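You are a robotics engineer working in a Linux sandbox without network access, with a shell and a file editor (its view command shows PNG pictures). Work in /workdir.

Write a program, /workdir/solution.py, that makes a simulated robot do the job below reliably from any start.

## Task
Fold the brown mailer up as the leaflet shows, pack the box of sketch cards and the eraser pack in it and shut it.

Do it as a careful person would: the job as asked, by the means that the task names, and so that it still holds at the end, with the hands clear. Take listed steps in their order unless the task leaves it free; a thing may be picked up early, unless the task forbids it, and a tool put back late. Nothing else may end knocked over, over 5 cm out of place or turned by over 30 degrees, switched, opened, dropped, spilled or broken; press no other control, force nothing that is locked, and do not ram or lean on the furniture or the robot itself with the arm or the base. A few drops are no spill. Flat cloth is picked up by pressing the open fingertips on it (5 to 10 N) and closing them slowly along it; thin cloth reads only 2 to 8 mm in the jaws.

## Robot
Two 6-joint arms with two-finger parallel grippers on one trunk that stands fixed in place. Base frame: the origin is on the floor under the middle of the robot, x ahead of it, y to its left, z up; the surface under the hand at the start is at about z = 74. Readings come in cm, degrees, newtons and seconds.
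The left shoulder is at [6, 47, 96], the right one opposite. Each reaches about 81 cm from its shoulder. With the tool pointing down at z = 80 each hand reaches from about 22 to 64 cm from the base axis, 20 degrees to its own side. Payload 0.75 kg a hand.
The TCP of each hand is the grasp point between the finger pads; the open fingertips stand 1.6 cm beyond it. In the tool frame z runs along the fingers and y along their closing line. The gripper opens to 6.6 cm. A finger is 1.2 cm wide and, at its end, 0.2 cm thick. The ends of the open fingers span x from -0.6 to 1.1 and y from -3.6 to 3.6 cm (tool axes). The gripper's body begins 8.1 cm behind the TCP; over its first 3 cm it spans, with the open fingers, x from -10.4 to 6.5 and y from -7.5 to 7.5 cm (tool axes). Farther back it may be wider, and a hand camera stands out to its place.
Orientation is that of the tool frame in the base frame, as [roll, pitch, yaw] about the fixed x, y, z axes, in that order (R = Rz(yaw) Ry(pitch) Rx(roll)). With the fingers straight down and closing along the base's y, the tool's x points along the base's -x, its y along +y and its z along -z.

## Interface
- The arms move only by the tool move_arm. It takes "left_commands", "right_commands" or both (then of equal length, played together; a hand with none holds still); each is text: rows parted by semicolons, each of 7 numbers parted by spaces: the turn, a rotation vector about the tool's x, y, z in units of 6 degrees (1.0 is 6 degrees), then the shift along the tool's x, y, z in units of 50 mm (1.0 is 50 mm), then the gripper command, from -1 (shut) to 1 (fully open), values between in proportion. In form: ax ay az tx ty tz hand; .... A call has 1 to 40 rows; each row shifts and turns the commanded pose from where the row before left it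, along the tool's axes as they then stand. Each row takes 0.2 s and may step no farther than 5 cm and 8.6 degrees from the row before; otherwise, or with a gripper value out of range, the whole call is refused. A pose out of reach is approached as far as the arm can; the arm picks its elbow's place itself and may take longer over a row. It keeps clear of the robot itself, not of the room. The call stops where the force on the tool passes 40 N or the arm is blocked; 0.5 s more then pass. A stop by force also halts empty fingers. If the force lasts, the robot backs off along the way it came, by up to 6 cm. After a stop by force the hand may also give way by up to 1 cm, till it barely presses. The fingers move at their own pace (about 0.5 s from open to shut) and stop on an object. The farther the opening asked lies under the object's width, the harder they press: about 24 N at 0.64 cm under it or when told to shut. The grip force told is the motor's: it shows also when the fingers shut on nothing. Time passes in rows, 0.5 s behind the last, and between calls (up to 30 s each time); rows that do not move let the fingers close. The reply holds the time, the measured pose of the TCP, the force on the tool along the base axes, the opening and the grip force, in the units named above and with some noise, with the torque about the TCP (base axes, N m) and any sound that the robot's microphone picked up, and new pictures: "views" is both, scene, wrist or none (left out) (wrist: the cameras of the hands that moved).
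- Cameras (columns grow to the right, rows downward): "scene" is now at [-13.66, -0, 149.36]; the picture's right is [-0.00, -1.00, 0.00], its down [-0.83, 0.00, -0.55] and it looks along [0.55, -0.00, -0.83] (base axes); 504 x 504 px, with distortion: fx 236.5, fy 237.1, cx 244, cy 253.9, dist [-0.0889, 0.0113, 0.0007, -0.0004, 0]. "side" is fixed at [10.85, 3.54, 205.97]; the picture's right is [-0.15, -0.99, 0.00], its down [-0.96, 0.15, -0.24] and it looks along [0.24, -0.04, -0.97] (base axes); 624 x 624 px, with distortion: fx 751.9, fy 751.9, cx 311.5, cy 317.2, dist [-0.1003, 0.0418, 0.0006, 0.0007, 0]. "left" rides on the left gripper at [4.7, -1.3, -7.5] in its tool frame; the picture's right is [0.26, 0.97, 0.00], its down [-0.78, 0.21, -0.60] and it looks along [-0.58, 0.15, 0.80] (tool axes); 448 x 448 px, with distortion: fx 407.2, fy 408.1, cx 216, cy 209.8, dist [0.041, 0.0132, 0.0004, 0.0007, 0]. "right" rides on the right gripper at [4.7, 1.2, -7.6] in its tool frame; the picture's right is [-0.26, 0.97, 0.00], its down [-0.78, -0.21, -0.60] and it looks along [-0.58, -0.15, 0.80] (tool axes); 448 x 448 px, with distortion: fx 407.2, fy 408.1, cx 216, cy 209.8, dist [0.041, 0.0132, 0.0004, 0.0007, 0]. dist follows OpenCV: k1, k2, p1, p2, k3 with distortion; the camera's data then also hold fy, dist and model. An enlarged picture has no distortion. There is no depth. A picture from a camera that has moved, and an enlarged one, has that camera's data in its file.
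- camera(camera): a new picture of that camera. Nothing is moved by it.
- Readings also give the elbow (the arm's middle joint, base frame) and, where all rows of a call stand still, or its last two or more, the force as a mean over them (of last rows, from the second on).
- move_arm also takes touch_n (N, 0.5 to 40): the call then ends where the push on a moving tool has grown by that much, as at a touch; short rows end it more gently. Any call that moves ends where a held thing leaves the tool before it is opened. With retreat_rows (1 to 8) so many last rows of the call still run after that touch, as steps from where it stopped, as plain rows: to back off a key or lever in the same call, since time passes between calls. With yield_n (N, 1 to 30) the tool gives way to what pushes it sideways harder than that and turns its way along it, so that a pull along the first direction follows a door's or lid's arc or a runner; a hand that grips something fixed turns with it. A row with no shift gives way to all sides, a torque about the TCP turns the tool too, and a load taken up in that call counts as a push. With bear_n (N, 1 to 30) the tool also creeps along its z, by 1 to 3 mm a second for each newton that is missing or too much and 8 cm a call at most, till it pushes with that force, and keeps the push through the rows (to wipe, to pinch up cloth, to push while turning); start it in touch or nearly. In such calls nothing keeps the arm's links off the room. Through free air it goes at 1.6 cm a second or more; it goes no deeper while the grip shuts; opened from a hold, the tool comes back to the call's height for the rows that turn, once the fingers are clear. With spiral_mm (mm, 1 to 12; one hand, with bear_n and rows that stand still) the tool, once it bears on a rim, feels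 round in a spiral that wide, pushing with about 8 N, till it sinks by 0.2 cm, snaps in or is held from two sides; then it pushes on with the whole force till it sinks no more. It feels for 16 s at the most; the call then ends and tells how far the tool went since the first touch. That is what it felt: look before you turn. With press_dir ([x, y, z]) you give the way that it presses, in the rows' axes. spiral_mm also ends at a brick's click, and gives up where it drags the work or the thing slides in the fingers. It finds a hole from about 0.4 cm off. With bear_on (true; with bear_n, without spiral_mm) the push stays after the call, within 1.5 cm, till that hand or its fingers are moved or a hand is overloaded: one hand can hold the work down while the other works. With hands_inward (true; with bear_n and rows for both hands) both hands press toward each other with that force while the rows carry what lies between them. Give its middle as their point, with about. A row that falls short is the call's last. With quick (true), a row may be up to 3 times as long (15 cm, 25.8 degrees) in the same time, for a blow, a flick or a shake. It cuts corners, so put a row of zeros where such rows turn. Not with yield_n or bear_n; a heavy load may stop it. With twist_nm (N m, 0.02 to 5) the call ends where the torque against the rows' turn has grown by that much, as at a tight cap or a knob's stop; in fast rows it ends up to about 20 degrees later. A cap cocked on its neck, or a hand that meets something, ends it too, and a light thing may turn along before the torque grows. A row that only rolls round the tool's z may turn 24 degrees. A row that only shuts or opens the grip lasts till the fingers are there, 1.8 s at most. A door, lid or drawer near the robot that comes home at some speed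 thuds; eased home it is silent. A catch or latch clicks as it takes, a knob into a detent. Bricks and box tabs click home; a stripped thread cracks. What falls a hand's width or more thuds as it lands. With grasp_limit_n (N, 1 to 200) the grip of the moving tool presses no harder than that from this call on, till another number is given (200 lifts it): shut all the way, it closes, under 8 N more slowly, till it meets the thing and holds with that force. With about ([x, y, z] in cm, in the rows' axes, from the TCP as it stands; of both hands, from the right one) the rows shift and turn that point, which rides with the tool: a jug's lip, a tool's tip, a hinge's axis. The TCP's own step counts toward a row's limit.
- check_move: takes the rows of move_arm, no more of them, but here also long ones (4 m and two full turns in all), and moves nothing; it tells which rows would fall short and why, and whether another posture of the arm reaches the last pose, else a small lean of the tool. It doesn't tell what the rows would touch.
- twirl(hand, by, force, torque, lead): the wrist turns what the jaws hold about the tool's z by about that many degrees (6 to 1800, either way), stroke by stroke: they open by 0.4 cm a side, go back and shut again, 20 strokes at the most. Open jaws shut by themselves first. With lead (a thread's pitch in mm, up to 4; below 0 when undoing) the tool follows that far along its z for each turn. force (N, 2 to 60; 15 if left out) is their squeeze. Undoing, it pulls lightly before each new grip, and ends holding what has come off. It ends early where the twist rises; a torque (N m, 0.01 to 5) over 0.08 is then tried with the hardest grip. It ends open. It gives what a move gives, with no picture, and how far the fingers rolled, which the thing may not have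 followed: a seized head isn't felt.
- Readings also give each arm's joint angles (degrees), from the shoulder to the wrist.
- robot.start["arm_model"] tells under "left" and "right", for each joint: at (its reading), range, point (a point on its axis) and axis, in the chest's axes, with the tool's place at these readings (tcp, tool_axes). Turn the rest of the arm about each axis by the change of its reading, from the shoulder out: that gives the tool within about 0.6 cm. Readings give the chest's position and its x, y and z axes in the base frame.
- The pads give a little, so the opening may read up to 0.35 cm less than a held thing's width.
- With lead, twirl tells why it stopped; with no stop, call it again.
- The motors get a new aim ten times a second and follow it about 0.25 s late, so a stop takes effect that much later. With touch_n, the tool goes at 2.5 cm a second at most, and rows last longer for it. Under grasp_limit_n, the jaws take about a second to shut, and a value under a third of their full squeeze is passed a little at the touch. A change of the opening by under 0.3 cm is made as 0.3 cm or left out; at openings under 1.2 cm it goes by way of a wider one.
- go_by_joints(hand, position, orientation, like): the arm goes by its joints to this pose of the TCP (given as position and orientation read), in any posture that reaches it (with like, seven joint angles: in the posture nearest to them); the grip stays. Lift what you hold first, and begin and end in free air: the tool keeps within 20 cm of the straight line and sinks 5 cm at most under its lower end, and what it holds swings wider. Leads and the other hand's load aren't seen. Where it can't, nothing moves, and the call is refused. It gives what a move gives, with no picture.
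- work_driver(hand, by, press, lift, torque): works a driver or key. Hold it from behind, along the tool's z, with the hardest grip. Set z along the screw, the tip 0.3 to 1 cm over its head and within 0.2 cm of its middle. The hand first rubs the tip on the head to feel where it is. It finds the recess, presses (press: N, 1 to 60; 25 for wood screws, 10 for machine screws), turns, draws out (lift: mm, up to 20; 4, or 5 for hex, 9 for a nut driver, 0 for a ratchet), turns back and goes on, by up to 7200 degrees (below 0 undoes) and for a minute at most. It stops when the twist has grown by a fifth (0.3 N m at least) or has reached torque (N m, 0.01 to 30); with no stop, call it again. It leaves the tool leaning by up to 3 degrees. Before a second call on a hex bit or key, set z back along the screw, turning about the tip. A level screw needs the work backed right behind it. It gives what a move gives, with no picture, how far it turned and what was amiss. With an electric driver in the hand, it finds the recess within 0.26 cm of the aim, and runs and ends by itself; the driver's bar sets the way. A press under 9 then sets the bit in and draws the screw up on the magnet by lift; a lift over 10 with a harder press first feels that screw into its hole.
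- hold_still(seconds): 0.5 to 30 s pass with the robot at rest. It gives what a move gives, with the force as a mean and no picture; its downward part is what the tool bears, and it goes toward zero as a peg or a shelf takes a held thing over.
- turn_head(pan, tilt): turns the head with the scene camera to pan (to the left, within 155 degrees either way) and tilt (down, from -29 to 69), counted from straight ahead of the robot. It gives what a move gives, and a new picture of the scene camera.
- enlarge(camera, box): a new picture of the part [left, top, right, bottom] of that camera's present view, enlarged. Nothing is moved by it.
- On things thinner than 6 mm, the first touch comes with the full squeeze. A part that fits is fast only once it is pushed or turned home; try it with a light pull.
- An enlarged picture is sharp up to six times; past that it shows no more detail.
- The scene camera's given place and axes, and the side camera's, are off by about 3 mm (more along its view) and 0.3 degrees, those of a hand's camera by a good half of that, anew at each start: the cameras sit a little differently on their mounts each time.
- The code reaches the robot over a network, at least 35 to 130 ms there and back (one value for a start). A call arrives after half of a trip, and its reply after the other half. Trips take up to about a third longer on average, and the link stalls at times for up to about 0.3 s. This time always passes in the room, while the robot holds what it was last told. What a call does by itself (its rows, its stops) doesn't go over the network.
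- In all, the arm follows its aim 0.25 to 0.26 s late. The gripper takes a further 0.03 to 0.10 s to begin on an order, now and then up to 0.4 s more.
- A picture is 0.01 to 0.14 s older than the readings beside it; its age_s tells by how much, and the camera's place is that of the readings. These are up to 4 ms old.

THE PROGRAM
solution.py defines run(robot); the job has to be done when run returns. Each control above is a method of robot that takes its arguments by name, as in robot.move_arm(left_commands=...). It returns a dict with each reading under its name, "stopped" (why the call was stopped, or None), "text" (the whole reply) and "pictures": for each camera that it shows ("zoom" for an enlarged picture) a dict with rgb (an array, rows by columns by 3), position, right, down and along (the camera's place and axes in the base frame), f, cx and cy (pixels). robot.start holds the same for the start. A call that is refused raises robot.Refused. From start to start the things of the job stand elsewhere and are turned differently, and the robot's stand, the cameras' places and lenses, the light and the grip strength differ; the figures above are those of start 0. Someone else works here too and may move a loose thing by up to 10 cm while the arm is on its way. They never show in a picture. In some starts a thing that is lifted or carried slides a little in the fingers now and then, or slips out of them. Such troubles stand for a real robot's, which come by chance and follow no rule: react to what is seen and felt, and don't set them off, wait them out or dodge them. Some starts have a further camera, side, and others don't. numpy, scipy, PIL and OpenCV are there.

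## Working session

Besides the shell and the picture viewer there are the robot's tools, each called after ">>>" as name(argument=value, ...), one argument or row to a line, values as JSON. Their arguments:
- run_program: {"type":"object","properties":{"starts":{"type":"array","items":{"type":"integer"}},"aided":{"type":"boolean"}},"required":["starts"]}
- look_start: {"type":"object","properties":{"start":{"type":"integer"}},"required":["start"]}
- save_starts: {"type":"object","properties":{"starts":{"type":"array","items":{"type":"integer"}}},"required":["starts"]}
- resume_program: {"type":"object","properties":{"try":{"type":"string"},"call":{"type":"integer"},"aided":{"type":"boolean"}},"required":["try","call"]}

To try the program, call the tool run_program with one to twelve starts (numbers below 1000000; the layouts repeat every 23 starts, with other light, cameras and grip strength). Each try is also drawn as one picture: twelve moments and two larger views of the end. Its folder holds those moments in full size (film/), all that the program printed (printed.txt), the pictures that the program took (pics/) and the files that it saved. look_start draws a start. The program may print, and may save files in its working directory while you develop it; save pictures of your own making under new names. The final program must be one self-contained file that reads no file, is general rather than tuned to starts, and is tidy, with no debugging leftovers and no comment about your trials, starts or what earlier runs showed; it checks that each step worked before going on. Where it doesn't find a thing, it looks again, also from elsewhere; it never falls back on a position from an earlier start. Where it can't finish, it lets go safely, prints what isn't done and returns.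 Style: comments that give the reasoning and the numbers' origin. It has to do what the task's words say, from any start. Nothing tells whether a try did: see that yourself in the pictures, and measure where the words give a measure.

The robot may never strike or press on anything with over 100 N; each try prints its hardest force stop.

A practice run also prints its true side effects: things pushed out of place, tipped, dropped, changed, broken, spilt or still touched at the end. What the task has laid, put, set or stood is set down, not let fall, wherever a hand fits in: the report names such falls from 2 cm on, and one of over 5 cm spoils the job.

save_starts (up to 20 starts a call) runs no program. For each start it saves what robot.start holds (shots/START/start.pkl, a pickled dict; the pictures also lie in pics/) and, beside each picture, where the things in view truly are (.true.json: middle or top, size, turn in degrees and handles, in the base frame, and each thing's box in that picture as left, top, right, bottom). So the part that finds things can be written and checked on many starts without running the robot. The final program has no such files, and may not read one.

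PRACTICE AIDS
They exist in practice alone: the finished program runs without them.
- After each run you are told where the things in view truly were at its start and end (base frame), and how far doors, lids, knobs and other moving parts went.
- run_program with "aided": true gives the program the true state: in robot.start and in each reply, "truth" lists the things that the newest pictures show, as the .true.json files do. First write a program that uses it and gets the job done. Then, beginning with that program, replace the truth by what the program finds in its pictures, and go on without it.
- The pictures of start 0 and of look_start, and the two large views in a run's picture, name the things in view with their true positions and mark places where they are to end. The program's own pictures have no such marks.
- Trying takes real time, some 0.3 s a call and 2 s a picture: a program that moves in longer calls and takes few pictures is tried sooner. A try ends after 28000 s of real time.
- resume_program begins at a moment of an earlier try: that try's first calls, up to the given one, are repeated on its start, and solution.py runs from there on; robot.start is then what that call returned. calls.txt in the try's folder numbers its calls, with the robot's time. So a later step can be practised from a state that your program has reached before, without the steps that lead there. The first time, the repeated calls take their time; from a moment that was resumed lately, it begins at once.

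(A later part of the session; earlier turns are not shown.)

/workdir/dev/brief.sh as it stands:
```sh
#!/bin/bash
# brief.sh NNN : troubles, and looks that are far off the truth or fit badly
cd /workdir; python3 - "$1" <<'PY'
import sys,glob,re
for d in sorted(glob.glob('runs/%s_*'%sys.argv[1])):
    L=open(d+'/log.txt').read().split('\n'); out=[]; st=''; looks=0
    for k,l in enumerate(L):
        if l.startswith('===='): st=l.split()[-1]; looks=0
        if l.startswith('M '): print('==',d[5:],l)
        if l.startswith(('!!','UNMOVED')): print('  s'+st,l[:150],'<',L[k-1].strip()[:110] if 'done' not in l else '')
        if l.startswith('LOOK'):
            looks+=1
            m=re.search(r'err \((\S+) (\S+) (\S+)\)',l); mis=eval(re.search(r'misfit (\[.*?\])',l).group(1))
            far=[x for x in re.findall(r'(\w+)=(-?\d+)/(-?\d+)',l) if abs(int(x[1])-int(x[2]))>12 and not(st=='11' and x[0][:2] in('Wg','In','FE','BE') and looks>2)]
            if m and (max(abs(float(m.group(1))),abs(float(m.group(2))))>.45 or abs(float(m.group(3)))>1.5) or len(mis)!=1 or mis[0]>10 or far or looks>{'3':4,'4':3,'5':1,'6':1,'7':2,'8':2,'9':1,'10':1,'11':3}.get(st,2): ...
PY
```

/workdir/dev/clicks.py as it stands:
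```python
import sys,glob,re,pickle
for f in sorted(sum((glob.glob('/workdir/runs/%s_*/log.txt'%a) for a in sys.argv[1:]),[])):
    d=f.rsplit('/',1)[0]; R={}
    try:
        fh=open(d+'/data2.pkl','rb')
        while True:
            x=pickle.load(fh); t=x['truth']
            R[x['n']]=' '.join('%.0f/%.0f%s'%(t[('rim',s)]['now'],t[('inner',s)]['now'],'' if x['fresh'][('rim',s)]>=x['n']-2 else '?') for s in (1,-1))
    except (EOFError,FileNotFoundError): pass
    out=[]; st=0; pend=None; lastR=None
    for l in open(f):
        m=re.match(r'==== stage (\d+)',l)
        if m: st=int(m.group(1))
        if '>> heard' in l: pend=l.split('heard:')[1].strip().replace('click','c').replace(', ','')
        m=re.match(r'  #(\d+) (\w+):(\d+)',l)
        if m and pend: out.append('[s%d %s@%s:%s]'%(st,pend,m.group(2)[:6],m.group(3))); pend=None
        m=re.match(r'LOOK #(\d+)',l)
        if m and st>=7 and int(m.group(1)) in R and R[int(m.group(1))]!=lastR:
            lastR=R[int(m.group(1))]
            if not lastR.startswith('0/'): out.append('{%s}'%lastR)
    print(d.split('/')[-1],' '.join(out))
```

>>> run_program(
  starts=[45,41,48,57],
  aided=true,
)

```text
start 45: the program ran to its end; ended at 1041 s after 371 calls; force stops 1, the hardest at 40 N; side effects: none; picture: runs/105_start45/film.png
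truly, at the start (base frame, cm): brown mailer middle [30.6, -11.6, 74.1], turned -103.0 degrees; box of sketch cards middle [44.0, -41.8, 74.9], turned 135.0 degrees; brown mailer inside top [31.0, -11.6, 74.3], turned -103.0 degrees; eraser pack middle [41.5, 12.8, 74.9], turned -111.0 degrees; brown mailer left wall top middle [33.9, 3.1, 74.1], turned to 0.0 degrees (shut 90.0, open 0.0); brown mailer left inner wall middle [34.5, 5.9, 74.1], turned to 0.0 degrees (shut 90.0, open 0.0); brown mailer left outer wall middle [33.2, 0.2, 74.1], turned to -0.0 degrees (shut 90.0, open 0.0); brown mailer left back ear middle [41.3, -2.1, 74.1], turned to 0.0 degrees (shut 90.0, open 0.0); brown mailer left front ear middle [24.9, 1.6, 74.1], turned to -0.0 degrees (shut 90.0, open 0.0); brown mailer right inner wall middle [26.7, -29.0, 74.1], turned to 0.0 degrees (shut 90.0, open 0.0); brown mailer right back ear middle [36.3, -24.7, 74.1], turned to 0.0 degrees (shut 90.0, open 0.0); brown mailer right wall top middle [27.3, -26.2, 74.1], turned to 0.0 degrees (shut 90.0, open 0.0); brown mailer right outer wall middle [28.0, -23.3, 74.1], turned to -0.0 degrees (shut 90.0, open 0.0); brown mailer left lid wing middle [49.5, -5.4, 74.1], turned to 0.0 degrees (shut 90.0, open 0.0); brown mailer back wall middle [38.9, -13.4, 74.1], turned to -0.0 degrees (shut 90.0, open 0.0); brown mailer front wall middle [22.3, -9.7, 74.1], turned to 0.0 degrees (shut 90.0, open 0.0)
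truly, at the end (base frame, cm): brown mailer middle [48.0, -0.5, 74.1], turned -89.0 degrees; box of sketch cards middle [48.9, -3.1, 75.2], turned -179.0 degrees; brown mailer inside top [48.4, -0.5, 74.3], turned -89.0 degrees; eraser pack middle [47.8, 3.1, 75.2], turned -179.0 degrees; stump cup middle [34.0, 36.0, 77.0], turned -80.0 degrees; board clip middle [45.8, 29.5, 77.9], turned -90.0 degrees; board clip middle [45.8, 37.5, 77.9], turned -90.0 degrees; drawing board middle [53.0, 33.5, 82.2], turned -90.0 degrees; board holder middle [49.0, 33.5, 76.0], turned -90.0 degrees; brown mailer right wall top middle [48.2, -9.6, 79.4], turned to 91.7 degrees (shut 90.0, open 0.0); brown mailer right front ear middle [44.8, -9.6, 76.7], turned to 89.5 degrees (shut 90.0, open 0.0); brown mailer left wall top middle [47.8, 8.5, 79.5], turned to 90.0 degrees (shut 90.0, open 0.0); brown mailer left front ear middle [44.5, 8.4, 76.7], turned to 89.5 degrees (shut 90.0, open 0.0); brown mailer right outer wall middle [48.2, -9.9, 76.8], turned to 89.5 degrees (shut 90.0, open 0.0); brown mailer right lid wing middle [48.1, -8.8, 77.3], turned to 88.8 degrees (shut 90.0, open 0.0); brown mailer right inner wall middle [48.1, -9.2, 76.8], turned to 87.5 degrees (shut 90.0, open 0.0)
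truly, parts that move: brown mailer left wall top turns from 90 (shut) to 0 (open) degrees: 0 at the start, 0 to 97.8 on the way, 90 at the end; brown mailer left inner wall turns from 90 (shut) to 0 (open) degrees: 0 at the start, 0 to 111.6 on the way, 89.3 at the end; brown mailer left outer wall turns from 90 (shut) to 0 (open) degrees: -0 at the start, -0 to 90.5 on the way, 89.5 at the end; brown mailer left back ear turns from 90 (shut) to 0 (open) degrees: 0 at the start, -48.1 to 172 on the way, 89.5 at the end; brown mailer left front ear turns from 90 (shut) to 0 (open) degrees: -0 at the start, -46.4 to 172 on the way, 89.5 at the end; brown mailer right inner wall turns from 90 (shut) to 0 (open) degrees: 0 at the start, 0 to 108.8 on the way, 87.5 at the end; brown mailer right back ear turns from 90 (shut) to 0 (open) degrees: 0 at the start, -47.7 to 172 on the way, 89.5 at the end; brown mailer right wall top turns from 90 (shut) to 0 (open) degrees: 0 at the start, 0 to 99.5 on the way, 91.7 at the end
Looking again, as the box of sketch cards is not where it was seen.
Looking again, as a move was cut short: stopped in row 1 (right hand): the force on the tool passed its limit at 40 N (the readings are from after the stop); the commanded pose is now the measured one.
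all done, t=1041

start 41: the program ran to its end; ended at 1308 s after 452 calls; force stops 0; side effects: none; picture: runs/105_start41/film.png
truly, at the start (base frame, cm): brown mailer middle [38.5, -15.8, 74.1], turned -83.0 degrees; box of sketch cards middle [54.2, -39.5, 74.9], turned -97.0 degrees; brown mailer inside top [38.9, -15.7, 74.3], turned -83.0 degrees; eraser pack middle [42.2, 10.2, 74.9], turned -156.0 degrees; brown mailer left inner wall middle [36.3, 2.0, 74.1], turned to 0.0 degrees (shut 90.0, open 0.0); brown mailer left wall top middle [36.6, -0.9, 74.1], turned to 0.0 degrees (shut 90.0, open 0.0); brown mailer left outer wall middle [37.0, -3.9, 74.1], turned to -0.0 degrees (shut 90.0, open 0.0); brown mailer left front ear middle [28.7, -5.4, 74.1], turned to -0.0 degrees (shut 90.0, open 0.0); brown mailer left back ear middle [45.4, -3.3, 74.1], turned to 0.0 degrees (shut 90.0, open 0.0); brown mailer right inner wall middle [40.7, -33.6, 74.1], turned to 0.0 degrees (shut 90.0, open 0.0); brown mailer right wall top middle [40.4, -30.7, 74.1], turned to 0.0 degrees (shut 90.0, open 0.0); brown mailer right outer wall middle [40.0, -27.7, 74.1], turned to -0.0 degrees (shut 90.0, open 0.0); brown mailer right front ear middle [31.6, -28.3, 74.1], turned to -0.0 degrees (shut 90.0, open 0.0); brown mailer right back ear middle [48.3, -26.2, 74.1], turned to 0.0 degrees (shut 90.0, open 0.0); brown mailer front wall middle [30.0, -16.9, 74.1], turned to 0.0 degrees (shut 90.0, open 0.0); brown mailer left lid wing middle [54.2, -3.6, 74.1], turned to 0.0 degrees (shut 90.0, open 0.0)
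truly, at the end (base frame, cm): brown mailer middle [47.5, -1.3, 74.1], turned -89.0 degrees; box of sketch cards middle [48.6, -3.8, 75.2], turned 1.0 degrees; brown mailer inside top [47.9, -1.3, 74.3], turned -89.0 degrees; eraser pack middle [47.6, 2.4, 75.2], turned 0.0 degrees; stump cup middle [39.0, 31.0, 77.0], turned -80.0 degrees; brown mailer right lid wing middle [49.6, -10.6, 84.0], turned to 51.2 degrees (shut 90.0, open 0.0); brown mailer tuck flap middle [46.0, -1.3, 90.5], turned to 43.8 degrees (shut 90.0, open 0.0); board clip middle [50.8, 24.5, 77.9], turned -90.0 degrees; board clip middle [50.8, 32.5, 77.9], turned -90.0 degrees; brown mailer left lid wing middle [49.2, 8.2, 84.0], turned to 50.9 degrees (shut 90.0, open 0.0); brown mailer right wall top middle [47.7, -10.3, 79.4], turned to 93.8 degrees (shut 90.0, open 0.0); brown mailer right front ear middle [44.4, -10.3, 76.7], turned to 89.5 degrees (shut 90.0, open 0.0); drawing board middle [58.0, 28.5, 82.2], turned -90.0 degrees; brown mailer left wall top middle [47.3, 7.8, 79.4], turned to 93.5 degrees (shut 90.0, open 0.0); brown mailer right outer wall middle [47.7, -10.6, 76.8], turned to 89.5 degrees (shut 90.0, open 0.0); brown mailer right inner wall middle [47.7, -9.9, 76.8], turned to 85.4 degrees (shut 90.0, open 0.0)
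truly, parts that move: brown mailer left inner wall turns from 90 (shut) to 0 (open) degrees: 0 at the start, 0 to 115.4 on the way, 85.7 at the end; brown mailer left wall top turns from 90 (shut) to 0 (open) degrees: 0 at the start, -0.1 to 98.8 on the way, 93.5 at the end; brown mailer left outer wall turns from 90 (shut) to 0 (open) degrees: -0 at the start, -0 to 90.5 on the way, 89.5 at the end; brown mailer left front ear turns from 90 (shut) to 0 (open) degrees: -0 at the start, -46.9 to 172 on the way, 89.5 at the end; brown mailer left back ear turns from 90 (shut) to 0 (open) degrees: 0 at the start, -46.2 to 172 on the way, 89.5 at the end; brown mailer right inner wall turns from 90 (shut) to 0 (open) degrees: 0 at the start, 0 to 111.3 on the way, 85.4 at the end; brown mailer right wall top turns from 90 (shut) to 0 (open) degrees: 0 at the start, 0 to 99.1 on the way, 93.8 at the end; brown mailer right outer wall turns from 90 (shut) to 0 (open) degrees: -0 at the start, -0 to 90.5 on the way, 89.5 at the end
Looking again, as the eraser pack is not where it was seen.
Looking again, as the right hand did not get where it was meant to.
Looking again, as the left hand did not get where it was meant to.
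NOT DONE: a step did not work in 9 tries

start 48: the program ran to its end; ended at 948 s after 333 calls; force stops 0; side effects: none; picture: runs/105_start48/film.png
truly, at the start (base frame, cm): brown mailer middle [36.1, 1.2, 74.1], turned -97.0 degrees; box of sketch cards middle [46.7, -21.0, 74.9], turned 114.0 degrees; brown mailer inside top [36.5, 1.1, 74.3], turned -97.0 degrees; eraser pack middle [49.8, 29.0, 74.9], turned 160.0 degrees; brown mailer left inner wall middle [38.2, 19.0, 74.1], turned to 0.0 degrees (shut 90.0, open 0.0); brown mailer left wall top middle [37.9, 16.1, 74.1], turned to 0.0 degrees (shut 90.0, open 0.0); brown mailer left outer wall middle [37.5, 13.1, 74.1], turned to -0.0 degrees (shut 90.0, open 0.0); brown mailer left front ear middle [29.1, 13.7, 74.1], turned to -0.0 degrees (shut 90.0, open 0.0); brown mailer left back ear middle [45.8, 11.7, 74.1], turned to 0.0 degrees (shut 90.0, open 0.0); brown mailer right wall top middle [34.3, -13.7, 74.1], turned to 0.0 degrees (shut 90.0, open 0.0); brown mailer right inner wall middle [34.0, -16.6, 74.1], turned to 0.0 degrees (shut 90.0, open 0.0); brown mailer right outer wall middle [34.7, -10.7, 74.1], turned to -0.0 degrees (shut 90.0, open 0.0); brown mailer right front ear middle [26.3, -9.3, 74.1], turned to -0.0 degrees (shut 90.0, open 0.0); brown mailer left lid wing middle [54.3, 9.2, 74.1], turned to 0.0 degrees (shut 90.0, open 0.0); brown mailer front wall middle [27.6, 2.2, 74.1], turned to 0.0 degrees (shut 90.0, open 0.0); brown mailer right back ear middle [43.1, -11.3, 74.1], turned to 0.0 degrees (shut 90.0, open 0.0)
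truly, at the end (base frame, cm): brown mailer middle [48.7, -1.4, 74.1], turned -89.0 degrees; box of sketch cards middle [49.2, -4.0, 75.2], turned -178.0 degrees; brown mailer inside top [49.1, -1.4, 74.3], turned -89.0 degrees; eraser pack middle [48.2, 2.3, 75.2], turned 0.0 degrees; board clip middle [45.8, 44.5, 77.9], turned -90.0 degrees; brown mailer right wall top middle [48.8, -10.4, 79.5], turned to 89.4 degrees (shut 90.0, open 0.0); brown mailer right front ear middle [45.5, -10.4, 76.7], turned to 89.5 degrees (shut 90.0, open 0.0); brown mailer right outer wall middle [48.8, -10.7, 76.8], turned to 89.5 degrees (shut 90.0, open 0.0); brown mailer left wall top middle [48.5, 7.7, 79.5], turned to 90.3 degrees (shut 90.0, open 0.0); brown mailer right lid wing middle [48.8, -9.6, 77.3], turned to 88.8 degrees (shut 90.0, open 0.0); stump cup middle [34.0, 51.0, 77.0], turned -80.0 degrees; brown mailer right inner wall middle [48.8, -10.0, 76.9], turned to 89.8 degrees (shut 90.0, open 0.0); drawing board middle [53.0, 48.5, 82.2], turned -90.0 degrees; brown mailer left front ear middle [45.2, 7.6, 76.7], turned to 90.0 degrees (shut 90.0, open 0.0); brown mailer right back ear middle [52.1, -10.3, 76.6], turned to 89.5 degrees (shut 90.0, open 0.0); brown mailer left outer wall middle [48.5, 8.0, 76.8], turned to 89.5 degrees (shut 90.0, open 0.0)
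truly, parts that move: brown mailer left inner wall turns from 90 (shut) to 0 (open) degrees: 0 at the start, 0 to 111.4 on the way, 89.2 at the end; brown mailer left wall top turns from 90 (shut) to 0 (open) degrees: 0 at the start, 0 to 98.2 on the way, 90.3 at the end; brown mailer left outer wall turns from 90 (shut) to 0 (open) degrees: -0 at the start, -0 to 90.8 on the way, 89.5 at the end; brown mailer left front ear turns from 90 (shut) to 0 (open) degrees: -0 at the start, -45.7 to 172 on the way, 90 at the end; brown mailer left back ear turns from 90 (shut) to 0 (open) degrees: 0 at the start, -47.6 to 172 on the way, 90 at the end; brown mailer right wall top turns from 90 (shut) to 0 (open) degrees: 0 at the start, 0 to 98.5 on the way, 89.4 at the end; brown mailer right inner wall turns from 90 (shut) to 0 (open) degrees: 0 at the start, 0 to 111 on the way, 89.8 at the end; brown mailer right outer wall turns from 90 (shut) to 0 (open) degrees: -0 at the start, -0 to 90.5 on the way, 89.5 at the end
all done, t=948

start 57: the program ran to its end; ended at 939 s after 332 calls; force stops 0; side effects: none; picture: runs/105_start57/film.png
truly, at the start (base frame, cm): brown mailer middle [36.6, -5.9, 74.1], turned -82.0 degrees; box of sketch cards middle [54.8, -19.6, 74.9], turned 155.0 degrees; brown mailer inside top [37.0, -5.8, 74.3], turned -82.0 degrees; eraser pack middle [55.1, 31.8, 74.9], turned -24.0 degrees; brown mailer left inner wall middle [33.9, 11.9, 74.1], turned to 0.0 degrees (shut 90.0, open 0.0); brown mailer left wall top middle [34.4, 9.0, 74.1], turned to 0.0 degrees (shut 90.0, open 0.0); brown mailer left outer wall middle [34.8, 6.0, 74.1], turned to -0.0 degrees (shut 90.0, open 0.0); brown mailer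 left front ear middle [26.5, 4.3, 74.1], turned to -0.0 degrees (shut 90.0, open 0.0); brown mailer right wall top middle [38.8, -20.7, 74.1], turned to 0.0 degrees (shut 90.0, open 0.0); brown mailer right outer wall middle [38.3, -17.7, 74.1], turned to -0.0 degrees (shut 90.0, open 0.0); brown mailer right inner wall middle [39.2, -23.6, 74.1], turned to 0.0 degrees (shut 90.0, open 0.0); brown mailer left back ear middle [43.2, 6.8, 74.1], turned to 0.0 degrees (shut 90.0, open 0.0); brown mailer right front ear middle [29.9, -18.6, 74.1], turned to -0.0 degrees (shut 90.0, open 0.0); brown mailer right back ear middle [46.6, -16.1, 74.1], turned to 0.0 degrees (shut 90.0, open 0.0); brown mailer front wall middle [28.1, -7.1, 74.1], turned to 0.0 degrees (shut 90.0, open 0.0); brown mailer back wall middle [45.0, -4.6, 74.1], turned to -0.0 degrees (shut 90.0, open 0.0)
truly, at the end (base frame, cm): brown mailer middle [47.6, -1.1, 74.1], turned -89.0 degrees; box of sketch cards middle [48.1, -3.9, 75.2], turned -178.0 degrees; brown mailer inside top [48.0, -1.1, 74.3], turned -89.0 degrees; eraser pack middle [47.7, 2.5, 75.2], turned 1.0 degrees; board clip middle [45.8, 44.5, 77.9], turned -90.0 degrees; brown mailer right wall top middle [47.7, -10.1, 79.5], turned to 89.8 degrees (shut 90.0, open 0.0); brown mailer right front ear middle [44.4, -10.2, 76.7], turned to 89.5 degrees (shut 90.0, open 0.0); brown mailer left wall top middle [47.4, 7.9, 79.4], turned to 91.2 degrees (shut 90.0, open 0.0); stump cup middle [34.0, 51.0, 77.0], turned -80.0 degrees; brown mailer left front ear middle [44.1, 7.9, 76.7], turned to 89.5 degrees (shut 90.0, open 0.0); brown mailer right outer wall middle [47.7, -10.4, 76.8], turned to 89.5 degrees (shut 90.0, open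 0.0); brown mailer right lid wing middle [47.7, -9.3, 77.3], turned to 88.8 degrees (shut 90.0, open 0.0); brown mailer right inner wall middle [47.7, -9.7, 76.9], turned to 89.4 degrees (shut 90.0, open 0.0); drawing board middle [53.0, 48.5, 82.2], turned -90.0 degrees; brown mailer left outer wall middle [47.4, 8.3, 76.8], turned to 89.5 degrees (shut 90.0, open 0.0); brown mailer left lid wing middle [47.4, 7.2, 77.3], turned to 88.6 degrees (shut 90.0, open 0.0)
truly, parts that move: brown mailer left inner wall turns from 90 (shut) to 0 (open) degrees: 0 at the start, 0 to 111.9 on the way, 88.2 at the end; brown mailer left wall top turns from 90 (shut) to 0 (open) degrees: 0 at the start, 0 to 98.9 on the way, 91.2 at the end; brown mailer left outer wall turns from 90 (shut) to 0 (open) degrees: -0 at the start, -0.1 to 90.6 on the way, 89.5 at the end; brown mailer left front ear turns from 90 (shut) to 0 (open) degrees: -0 at the start, -45.9 to 172 on the way, 89.5 at the end; brown mailer right wall top turns from 90 (shut) to 0 (open) degrees: 0 at the start, 0 to 99.2 on the way, 89.8 at the end; brown mailer right outer wall turns from 90 (shut) to 0 (open) degrees: -0 at the start, -0 to 90.6 on the way, 89.5 at the end; brown mailer right inner wall turns from 90 (shut) to 0 (open) degrees: 0 at the start, 0 to 110.8 on the way, 89.4 at the end; brown mailer left back ear turns from 90 (shut) to 0 (open) degrees: 0 at the start, -47.1 to 172 on the way, 89.7 at the end
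all done, t=939
```

```bash
cd /workdir; python3 dev/clicks.py 105; dev/brief.sh 105 | cut -c1-230; sed -n '/==== stage 11/,$p' runs/105_start41/log.txt | cut -c1-190 | head -90
```

```text
105_start41 {1/1 0/0} {77/102 0/0} [s7 cc@hold:964] {90/90 0/0} {90/89 1/1} [s8 cc@latch_:1608] {90/90 80/99} {90/90 90/90} {95/90 95/85} {94/86 94/85} {94/86? 94/85} {94/86 94/85}
105_start45 {1/1 0/0} [s7 cc@latch_:1608] {80/99? 0/0} {91/89 0/0} {90/89 1/1} [s8 cc@latch_:1608] {90/89 81/98} {90/89 92/87} {90/89 92/88}
105_start48 {1/1 0/0} [s7 cc@latch_:1608] {80/100 0/0} {90/89 0/-0} {90/89 1/1} [s8 cc@latch_:1608] {90/89 80/100} {90/89 89/90}
105_start57 {1/1 0/0} [s7 cc@latch_:1608] {80/99 0/0} {91/88 0/0} {91/88 1/1} [s8 cc@latch_:1608] {91/88 80/99} {91/88 90/89}
== 105_start41 M (38.95 -15.95 6.9) easel 49.2 18.6 leaflet 70.8 table 24.4
  s2 !! Looking again, as the eraser pack is not where it was seen. < >> taken
  s3 LOOK #123 t302 (33.68 -5.43 -0.4) err (0.14 -0.10 0.0) tilt 0 misfit [2.7] back=95 BEl=-18 BEr=-14
  s7 LOOK #249 t687 (39.05 -8.11 -1.7) err (-0.10 -0.08 0.2) tilt 0 misfit [0.2] Oul=89 Inl=92
  s8 LOOK #287 t783 (38.80 -8.10 -1.6) err (-0.14 -0.06 -0.4) tilt 0 misfit [0.3] Our=89 Inr=90
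  s9 LOOK #312 t838 (39.64 -5.69 -2.5) err (-0.08 -0.04 -0.3) tilt 0 misfit [0.5] 
  s11 LOOK #358 t976 (47.75 -1.68 -0.1) err (-0.11 -0.13 0.0) tilt 0 misfit [0.4] lid=31 tuck=67/44 Wgl=79/75 Wgr=78
  s11 !! Looking again, as the right hand did not get where it was meant to. < #362 go:1959<tuck_in | r -0.1 -2.0 13.8 lag -1.3 -0.0 -1.7 F 4 3 12 o3.36
  s11 LOOK #380 t1053 (47.67 -1.68 0.6) err (-0.17 -0.17 -0.2) tilt 0 misfit [0.4] lid=32 tuck=78/47 Wgl=54 Wgr=56/51
  s11 LOOK #392 t1099 (47.64 -1.68 0.4) err (-0.20 -0.12 -0.4) tilt 0 misfit [0.4] lid=32 tuck=62/44 Wgl=54 Wgr=54
  s11 LOOK #404 t1144 (47.89 -1.64 -0.0) err (-0.25 -0.13 -0.8) tilt 0 misfit [0.4] lid=32 tuck=16/44 Wgl=54 Wgr=53
  s11 LOOK #411 t1170 (39.93 -5.29 1.4) err (-0.11 -0.09 -0.5) tilt 0 misfit [0.1] tuck=14/49
  s11 UNMOVED? true (40.32 -5.64 0.9) taken (39.93 -5.29 1.4) < #412 come:936<hold_rim | l -2.0 10.2 6.3 lag 0.0 -0.3 0.3 F -3 5 1 o0.00
  s11 !! Looking again, as the left hand did not get where it was meant to. < #414 hold_rim:971<bend_flap | l -2.8 10.3 3.0 lag 0.8 -1.4 2.6 F 0 0 2 o0.00
  s11 LOOK #420 t1191 (40.47 -6.95 0.4) err (-0.05 -0.06 -0.4) tilt 0 misfit [0.1] lid=33/28 tuck=95/49 Wgl=55/51 Wgr=52/48
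  s11 LOOK #427 t1216 (39.93 -5.78 -0.6) err (-0.12 -0.09 -0.5) tilt 0 misfit [0.1] tuck=95/49 Wgl=50/46
  s11 LOOK #440 t1262 (47.40 -1.64 0.9) err (-0.34 -0.18 0.1) tilt 0 misfit [0.5] lid=30 tuck=48/44 Wgl=53 Wgr=56/51
  s11 LOOK #452 t1308 (47.64 -1.57 0.8) err (-0.33 -0.11 -0.2) tilt 0 misfit [0.6] lid=31 tuck=150/44 Wgl=55/51 Wgr=54/51
  s11 !! NOT DONE: a step did not work in 9 tries < LOOK #452 t1308 (47.64 -1.57 0.8) err (-0.33 -0.11 -0.2) tilt 0 misfit [0.6] lid=31 tuck=150/44 Wgl=55/51 Wgr=
== 105_start45 M (30.69 -12.15 -12.9) easel 43.6 23.0 leaflet 65.6 table 22.4
  s1 !! Looking again, as the box of sketch cards is not where it was seen. < >> taken
  s5 !! Looking again, as a move was cut short: stopped in row 1 (right hand): the force on the tool passed its limit at 40 N (the readings are from after  < #145 fold_ear:1508<fold_ears | l -5.2 7.0 2.9 lag 0.0 0.0 0.0 F -2 1 0 o
  s5 LOOK #170 t475 (38.77 -8.01 -3.3) err (-0.16 -0.00 0.1) tilt 0 misfit [1.6] FEl=90 BEl=103
  s7 LOOK #228 t636 (39.60 -7.71 -1.2) err (-0.13 -0.01 0.1) tilt 0 misfit [0.1] Oul=89 Inl=94
  s8 LOOK #265 t729 (38.54 -8.82 1.4) err (-0.21 -0.00 0.5) tilt 0 misfit [0.0] tuck=4/0 Our=89 Inr=94/98
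  s8 LOOK #271 t748 (38.54 -8.85 1.4) err (-0.21 0.06 0.5) tilt 0 misfit [0.0] Our=89 Inr=92/87
  s9 LOOK #296 t800 (39.50 -5.79 0.2) err (-0.24 -0.02 0.4) tilt 0 misfit [0.0] 
  s11 LOOK #371 t1041 (47.93 -1.25 0.8) err (-0.24 -0.05 -0.1) tilt 0 misfit [0.1] lid=93 tuck=90 Wgl=86 Wgr=88
  s11 !! all done, t=1041 < 
== 105_start48 M (35.41 1.22 -7.1) easel 42.8 39.0 leaflet 63.6 table 22.0
  s7 LOOK #213 t600 (39.80 0.10 0.7) err (-0.12 -0.01 0.2) tilt 0 misfit [0.4] Oul=89 Inl=102 FEl=102/90 BEl=103/90
  s7 LOOK #219 t620 (39.72 0.21 0.4) err (-0.16 -0.05 0.2) tilt 0 misfit [0.2] Oul=88 Inl=100/89 FEl=102/90 BEl=102/90
  s8 LOOK #231 t647 (39.69 0.57 0.9) err (-0.13 -0.05 -0.0) tilt 0 misfit [0.4] Inl=100/89 FEl=103/90 Our=37 Inr=3
  s8 LOOK #248 t691 (39.90 0.39 0.8) err (-0.11 -0.03 -0.1) tilt 0 misfit [0.3] Inl=100/89 FEl=103/90 Our=90 Inr=94/100
  s8 LOOK #254 t711 (39.87 0.39 0.8) err (-0.15 -0.03 -0.1) tilt 0 misfit [0.3] Inl=100/89 FEl=103/90 Our=90 Inr=91
  s9 LOOK #270 t748 (39.87 0.32 0.9) err (-0.15 -0.02 -0.0) tilt 0 misfit [0.4] Inl=100/89 FEl=103/90
  s10 LOOK #288 t784 (39.87 0.36 0.8) err (-0.15 -0.05 -0.1) tilt 0 misfit [0.3] Inl=100/89 FEl=103/90
  s11 LOOK #303 t831 (39.94 0.39 1.4) err (-0.14 -0.03 -0.0) tilt 0 misfit [0.3] lid=2 tuck=44/56 Inl=100/89 FEl=103/90 Wgl=0 Wgr=0
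  s11 LOOK #316 t885 (47.50 -1.50 -0.5) err (-0.21 -0.09 -0.9) tilt 0 misfit [0.1] lid=30 tuck=42 FEl=103/90 Wgl=78 Wgr=80/76
  s11 !! all done, t=948 < 
== 105_start57 M (36.87 -6.06 8.1) easel 44.0 38.6 leaflet 66.8 table 23.2
  s7 LOOK #218 t614 (39.73 0.67 -1.0) err (-0.16 -0.11 0.2) tilt 0 misfit [0.0] Oul=88 Inl=92/88
  s8 LOOK #253 t705 (40.16 0.69 -0.1) err (-0.19 -0.08 0.2) tilt 0 misfit [0.1] Our=90 Inr=99/89
  s11 LOOK #315 t876 (47.47 -1.57 0.4) err (-0.28 -0.11 -0.0) tilt 0 misfit [0.1] lid=30 tuck=40/44 Wgl=78 Inr=102/89 Wgr=78
  s11 !! all done, t=939 < 
==== stage 11
  #334 come:936<hold_rim | l -2.0 10.0 6.5 lag 0.0 -0.0 0.1 F -3 5 2 o0.00
  #336 hold_rim:971<bend_flap | l -2.0 8.9 5.6 lag -0.0 0.1 -0.0 F -1 1 22 o0.00
  #338 come:936<bend_flap | r 6.1 -9.3 21.4 lag 0.0 0.0 0.3 F -4 -3 1 o3.55
  #339 bend_flap:1888<shut | r 6.3 -6.0 19.2 lag 0.0 0.0 0.1 F -3 -3 0 o3.55
  #340 pinch:953<bend_flap | r 6.3 -5.9 19.3 lag -0.1 -0.1 0.1 F -3 -2 0 o0.19
  #341 bend_flap:1890<shut | r 4.2 -5.9 18.2 lag 0.1 -0.1 0.1 F -0 2 -0 o0.19
  #342 bend_flap:1891<shut | r 4.4 -6.0 18.3 lag -0.0 0.0 -0.0 F 0 1 -3 o2.98
  #343 leave:929<bend_flap | r -6.7 -21.6 30.2 lag 0.0 -0.0 -0.2 F 2 3 0 o2.98
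  #344 leave:929<unhold | l -9.2 32.3 30.4 lag 0.1 0.1 -0.4 F 3 -2 1 o0.00
LOOK #345 t924 (39.68 -5.69 -1.7) err (-0.17 -0.05 0.3) tilt 0 misfit [0.9] lid=5/0 tuck=58 Wgl=4 Wgr=3
  #347 come:936<wings_in | l 5.6 13.4 16.0 lag 0.1 0.2 0.2 F -5 3 2 o3.48 | r 5.7 -13.7 16.2 lag 0.1 0.1 -0.0 F -5 -2 1 o3.58
  #349 wings_in:1911<shut | l 6.0 11.3 12.9 lag -0.1 0.0 0.1 F -4 3 1 o3.48 | r 6.0 -11.4 13.0 lag -0.0 0.1 -0.1 F -4 -3 0 o3.58
  #350 pinch:953<wings_in | l 6.3 11.0 13.0 lag -0.3 0.2 -0.1 F -0 2 4 o0.19 | r 6.0 -11.2 12.9 lag -0.0 -0.0 -0.0 F -1 -3 1 o0.19
  #351 wings_in:1914<shut | l 6.3 10.7 12.9 lag 0.3 0.5 -0.0 F -7 3 3 o0.19 | r 6.6 -11.4 12.7 lag -0.0 0.1 0.2 F -7 -4 1 o0.19
  #352 wings_in:1915<shut | l 4.1 8.3 13.2 lag -0.3 -0.1 -0.1 F -4 6 2 o0.19 | r 4.1 -8.6 13.0 lag -0.3 0.4 0.1 F -4 -7 2 o0.19
  #353 wings_in:1920<shut | l -1.6 8.1 7.5 lag 0.1 0.1 -0.2 F -5 6 10 o0.19 | r -1.4 -8.4 7.4 lag -0.1 0.3 -0.0 F -5 -6 8 o0.19
  #355 wings_in:1922<shut | l -1.6 8.1 7.4 lag 0.0 0.1 -0.0 F -3 6 4 o0.19 | r -1.4 -8.5 7.3 lag -0.2 0.3 0.1 F -2 -5 3 o0.19
  #356 wings_in:1923<shut | l -1.6 7.8 7.4 lag -0.0 0.3 -0.0 F -1 1 2 o1.58 | r -1.4 -8.2 7.4 lag -0.2 0.1 -0.0 F -1 -3 4 o1.58
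  #357 leave:929<wings_in | l -15.5 28.5 30.2 lag 0.0 -0.0 -0.2 F 2 -2 0 o1.58 | r -15.3 -25.6 30.2 lag -0.2 0.1 -0.2 F 2 2 -0 o1.58
LOOK #358 t976 (47.75 -1.68 -0.1) err (-0.11 -0.13 0.0) tilt 0 misfit [0.4] lid=31 tuck=67/44 Wgl=79/75 Wgr=78
  #359 come:936<tuck_in | r 1.9 -2.0 16.9 lag -0.2 0.0 0.2 F 1 -0 1 o3.79
  #361 tuck_in:1966<shut | r 1.9 -1.9 16.0 lag -0.1 -0.1 -0.2 F 0 1 7 o3.79
  #362 go:1959<tuck_in | r -0.1 -2.0 13.8 lag -1.3 -0.0 -1.7 F 4 3 12 o3.36
!! Looking again, as the right hand did not get where it was meant to.
  #363 withdraw:992<shut | r 0.0 -1.9 14.1 lag -0.1 -0.1 -0.3 F -0 1 0 o4.37
  #364 withdraw:992<shut | r 0.2 -4.6 18.8 lag -0.2 0.1 0.4 F -0 1 -3 o4.37
  #365 withdraw:992<shut | r 0.3 -4.7 19.7 lag -0.2 0.1 0.3 F -1 0 -4 o4.37
  #366 leave:929<withdraw | r -15.7 -25.3 30.4 lag -0.0 -0.0 -0.4 F 4 2 1 o4.37
  #367 park:925<withdraw | l -15.7 28.6 30.3 lag -0.1 0.1 -0.3 F 2 -3 1 o1.58 | r -15.7 -25.3 30.1 lag -0.1 0.0 -0.1 F -3 -2 -2 o4.37
LOOK #368 t1008 (47.85 -1.93 0.9) err (-0.12 -0.17 -0.1) tilt 0 misfit [0.5] lid=35 tuck=52/57 Rml=87/95 Wgl=51 Rmr=88/95 Wgr=52
  #369 come:936<wings_in | l -2.5 11.4 12.8 lag -0.2 -0.1 0.1 F -2 4 1 o3.46 | r -2.8 -11.3 12.8 lag 0.1 0.0 0.1 F -4 -3 2 o3.48
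  #371 wings_in:1911<shut | l 0.4 10.0 10.6 lag 0.0 0.1 0.1 F -3 4 2 o3.46 | r 0.1 -10.2 10.5 lag 0.3 0.1 0.1 F -3 -3 2 o3.48
  #372 pinch:953<wings_in | l 0.5 10.1 10.5 lag -0.1 0.1 0.1 F -3 3 2 o0.19 | r 0.2 -10.2 10.5 lag 0.2 0.1 0.2 F -3 -4 2 o0.19
  #373 wings_in:1914<shut | l 4.2 10.1 12.6 lag 0.3 0.0 0.4 F -4 3 -0 o0.24 | r 4.2 -10.2 12.7 lag 0.3 0.1 0.3 F -5 -3 -1 o0.24
  #374 wings_in:1915<shut | l 3.9 8.4 12.7 lag -0.1 -0.2 0.4 F -4 7 -1 o0.19 | r 3.9 -8.6 12.8 lag -0.1 0.4 0.3 F -4 -6 -1 o0.19
  #375 wings_in:1920<shut | l -1.6 8.1 7.6 lag 0.0 0.1 -0.2 F -2 4 8 o0.19 | r -1.4 -8.5 7.4 lag -0.1 0.3 0.0 F -0 -5 8 o0.19
  #377 wings_in:1922<shut | l -1.5 8.2 7.5 lag -0.1 -0.0 -0.1 F -2 5 4 o0.19 | r -1.4 -8.4 7.3 lag -0.1 0.2 0.1 F -3 -6 3 o0.19
  #378 wings_in:1923<shut | l -1.5 8.0 7.5 lag -0.1 0.1 -0.1 F -0 2 2 o1.61 | r -1.4 -8.2 7.4 lag -0.2 0.0 0.0 F -2 -2 2 o1.58
  #379 leave:929<wings_in | l -15.4 28.6 30.3 lag -0.1 -0.1 -0.3 F 1 -2 0 o1.61 | r -15.3 -25.7 30.1 lag -0.2 0.2 -0.1 F 1 3 -1 o1.58
LOOK #380 t1053 (47.67 -1.68 0.6) err (-0.17 -0.17 -0.2) tilt 0 misfit [0.4] lid=32 tuck=78/47 Wgl=54 Wgr=56/51
  #381 come:936<wings_in | l -2.3 11.2 13.2 lag -0.1 -0.0 0.1 F -2 2 2 o3.46 | r -2.5 -11.1 13.1 lag 0.0 0.0 0.1 F -3 -3 2 o3.48
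  #383 wings_in:1911<shut | l 0.5 9.9 10.8 lag 0.1 0.1 0.1 F -3 2 2 o3.46 | r 0.3 -9.9 10.8 lag 0.2 -0.0 0.1 F -3 -3 2 o3.48
  #384 pinch:953<wings_in | l 0.7 9.9 10.8 lag -0.1 0.1 0.1 F -2 3 -0 o0.19 | r 0.4 -9.9 10.8 lag 0.2 -0.1 0.1 F -3 -3 1 o0.19
  #385 wings_in:1914<shut | l 3.9 9.8 12.6 lag 0.5 0.3 0.5 F -5 4 -0 o0.24 | r 3.9 -10.0 12.6 lag 0.4 -0.0 0.4 F -5 -3 0 o0.24
  #386 wings_in:1915<shut | l 3.8 8.3 12.7 lag 0.0 -0.1 0.4 F -4 6 1 o0.19 | r 3.8 -8.6 12.7 lag -0.0 0.4 0.4 F -4 -7 -1 o0.19
  #387 wings_in:1920<shut | l -1.6 8.0 7.6 lag 0.1 0.1 -0.3 F -3 3 9 o0.19 | r -1.4 -8.5 7.5 lag -0.1 0.4 -0.1 F -4 -7 7 o0.19
  #389 wings_in:1922<shut | l -1.4 8.1 7.6 lag -0.1 0.0 -0.2 F -3 4 4 o0.19 | r -1.4 -8.4 7.4 lag -0.1 0.2 0.0 F -2 -5 0 o0.19
  #390 wings_in:1923<shut | l -1.4 8.0 7.4 lag -0.1 0.1 -0.0 F -1 3 2 o1.58 | r -1.5 -8.1 7.4 lag -0.1 -0.0 0.0 F 0 -1 -0 o1.58
  #391 leave:929<wings_in | l -15.6 28.7 30.4 lag 0.1 -0.2 -0.4 F 2 -2 -0 o1.58 | r -15.5 -25.7 30.2 lag -0.0 0.2 -0.2 F 2 2 -2 o1.58
LOOK #392 t1099 (47.64 -1.68 0.4) err (-0.20 -0.12 -0.4) tilt 0 misfit [0.4] lid=32 tuck=62/44 Wgl=54 Wgr=54
  #393 come:936<wings_in | l -2.4 11.1 13.3 lag -0.0 0.1 -0.0 F -3 3 2 o3.48 | r -2.6 -11.2 13.1 lag 0.1 0.0 0.1 F -4 -3 1 o3.48
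  #395 wings_in:1911<shut | l 0.5 9.9 10.8 lag 0.1 0.1 0.1 F -2 3 2 o3.48 | r 0.4 -9.9 10.9 lag 0.2 -0.1 0.0 F -3 -1 2 o3.48
  #396 pinch:953<wings_in | l 0.6 9.9 10.8 lag -0.0 0.1 0.1 F -3 5 2 o0.19 | r 0.5 -9.9 10.8 lag 0.1 -0.1 0.1 F -3 -2 2 o0.19
  #397 wings_in:1914<shut | l 3.9 9.9 12.5 lag 0.4 0.2 0.6 F -5 1 -0 o0.24 | r 3.9 -10.0 12.6 lag 0.5 -0.0 0.5 F -5 -3 -1 o0.22
  #398 wings_in:1915<shut | l 3.8 8.3 12.7 lag 0.0 -0.2 0.4 F -4 6 -0 o0.19 | r 3.7 -8.6 12.7 lag 0.1 0.5 0.4 F -5 -5 -2 o0.19
  #399 wings_in:1920<shut | l -1.7 8.0 7.6 lag 0.1 0.2 -0.2 F -2 4 8 o0.19 | r -1.4 -8.6 7.4 lag -0.1 0.4 -0.0 F -3 -7 8 o0.19
  #401 wings_in:1922<shut | l -1.4 8.1 7.5 lag -0.1 0.0 -0.1 F -2 4 3 o0.19 | r -1.3 -8.4 7.4 lag -0.3 0.2 0.0 F -1 -3 2 o0.19
  #402 wings_in:1923<shut | l -1.4 8.0 7.6 lag -0.1 0.1 -0.2 F -1 3 2 o1.58 | r -1.5 -8.0 7.4 lag -0.1 -0.1 -0.0 F -2 -3 1 o1.58
  #403 leave:929<wings_in | l -15.3 28.5 30.3 lag -0.2 0.0 -0.3 F 2 -3 -0 o1.58 | r -15.3 -25.5 30.4 lag -0.2 0.0 -0.4 F 2 3 -1 o1.58
LOOK #404 t1144 (47.89 -1.64 -0.0) err (-0.25 -0.13 -0.8) tilt 0 misfit [0.4] lid=32 tuck=16/44 Wgl=54 Wgr=53
  #405 come:936<drag | l -2.8 9.2 6.3 lag 0.3 0.2 0.3 F -4 3 1 o0.00 | r -2.8 -9.4 6.4 lag 0.3 -0.0 0.2 F -4 -3 1 o0.00
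  #407 drag:1352<bring | l -2.5 8.9 5.6 lag 0.0 0.1 0.0 F -4 6 12 o0.00 | r -2.5 -9.1 5.6 lag 0.0 0.1 0.0 F -3 -3 9 o0.00
  #408 drag:1356<bring | l -11.1 5.3 5.6 lag 0.2 -0.2 0.0 F 5 -2 6 o0.00 | r -11.4 -13.3 5.4 lag 0.5 0.5 0.2 F 4 2 2 o0.00
  #409 drag:1356<bring | l -11.1 5.3 5.6 lag 0.2 -0.2 0.0 F 2 -2 7 o0.00 | r -11.4 -13.3 5.3 lag 0.5 0.4 0.3 F 2 1 2 o0.00
  #410 leave:929<drag | l -16.1 28.7 30.1 lag 0.2 -0.1 -0.1 F 0 -0 -2 o0.00 | r -16.2 -25.6 30.0 lag 0.3 0.2 0.0 F -0 0 -2 o0.00
LOOK #411 t1170 (39.93 -5.29 1.4) err (-0.11 -0.09 -0.5) tilt 0 misfit [0.1] tuck=14/49
  #412 come:936<hold_rim | l -2.0 10.2 6.3 lag 0.0 -0.3 0.3 F -3 5 1 o0.00
UNMOVED? true (40.32 -5.64 0.9) taken (39.93 -5.29 1.4)
  #414 hold_rim:971<bend_flap | l -2.8 10.3 3.0 lag 0.8 -1.4 2.6 F 0 0 2 o0.00
!! Looking again, as the left hand did not get where it was meant to.
  #415 withdraw:992<shut | l -3.0 10.6 2.8 lag 0.2 -0.2 0.2 F -1 1 1 o1.01
  #416 withdraw:992<shut | l -3.1 12.1 8.6 lag 0.2 -0.0 0.2 F 3 -4 -2 o1.01
  #417 withdraw:992<shut | l -3.0 12.1 19.8 lag 0.1 -0.1 0.2 F 0 0 -2 o1.01
  #418 leave:929<withdraw | l -7.2 32.4 30.3 lag 0.1 0.1 -0.3 F 4 -1 2 o1.01
  #419 park:925<withdraw | l -7.1 32.5 30.0 lag -0.0 0.0 -0.0 F -3 1 -2 o1.01 | r -8.7 -21.7 29.8 lag 0.3 0.2 0.2 F -3 -2 -3 o0.00
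LOOK #420 t1191 (40.47 -6.95 0.4) err (-0.05 -0.06 -0.4) tilt 0 misfit [0.1] lid=33/28 tuck=95/49 Wgl=55/51 Wgr=52/48
  #421 come:936<drag | l -2.6 9.4 6.7 lag 0.1 -0.0 -0.1 F -3 4 2 o0.00 | r -2.8 -9.5 6.7 lag 0.3 0.1 -0.1 F -3 -2 2 o0.00
  #423 drag:1352<bring | l -2.5 9.1 5.6 lag -0.0 -0.1 0.0 F -4 6 10 o0.00 | r -2.8 -9.1 5.5 lag 0.3 0.1 0.1 F -1 -3 8 o0.00
  #424 drag:1356<bring | l -3.5 10.9 5.3 lag 0.0 -0.4 0.3 F 3 -5 5 o0.00 | r -3.6 -7.9 5.5 lag 0.1 0.3 0.1 F -3 -7 10 o0.00
  #425 drag:1356<bring | l -3.5 10.9 5.3 lag 0.1 -0.4 0.3 F -4 5 6 o0.00 | r -3.6 -7.9 5.5 lag 0.0 0.4 0.1 F 5 1 6 o0.00
  #426 leave:929<drag | l -8.3 34.0 30.3 lag 0.1 -0.0 -0.3 F 0 -1 -2 o0.00 | r -8.8 -20.1 30.0 lag 0.2 0.1 -0.0 F -0 0 -2 o0.00
LOOK #427 t1216 (39.93 -5.78 -0.6) err (-0.12 -0.09 -0.5) tilt 0 misfit [0.1] tuck=95/49 Wgl=50/46
  #429 come:936<wings_in | l -2.3 11.6 13.1 lag -0.1 -0.2 0.1 F -2 2 2 o3.55 | r -2.6 -11.7 13.1 lag 0.2 0.3 0.1 F -2 -3 2 o3.48
  #431 wings_in:1911<shut | l 0.6 10.2 10.8 lag 0.0 0.0 0.0 F -2 3 2 o3.55 | r 0.4 -10.2 10.7 lag 0.2 0.0 0.1 F -2 -2 2 o3.48
  #432 pinch:953<wings_in | l 0.6 10.1 10.8 lag -0.0 0.1 0.1 F -2 3 1 o0.19 | r 0.5 -10.2 10.7 lag 0.1 0.0 0.1 F -2 -2 1 o0.19
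  #433 wings_in:1914<shut | l 4.1 10.1 12.6 lag 0.4 0.1 0.5 F -3 4 -1 o0.24 | r 4.1 -10.3 12.5 lag 0.4 0.1 0.6 F -5 -3 1 o0.22
  #434 wings_in:1915<shut | l 3.7 8.3 12.6 lag 0.1 -0.1 0.5 F -4 7 -1 o0.19 | r 3.8 -8.6 12.6 lag 0.0 0.5 0.5 F -4 -6 1 o0.19
  #435 wings_in:1920<shut | l -1.7 8.1 7.5 lag 0.1 0.1 -0.2 F -3 3 8 o0.19 | r -1.5 -8.5 7.3 lag -0.0 0.3 0.1 F -3 -5 8 o0.19
  #437 wings_in:1922<shut | l -1.5 8.2 7.5 lag -0.0 0.0 -0.1 F -2 3 1 o0.19 | r -1.5 -8.4 7.2 lag -0.0 0.2 0.2 F -2 -5 2 o0.19
```

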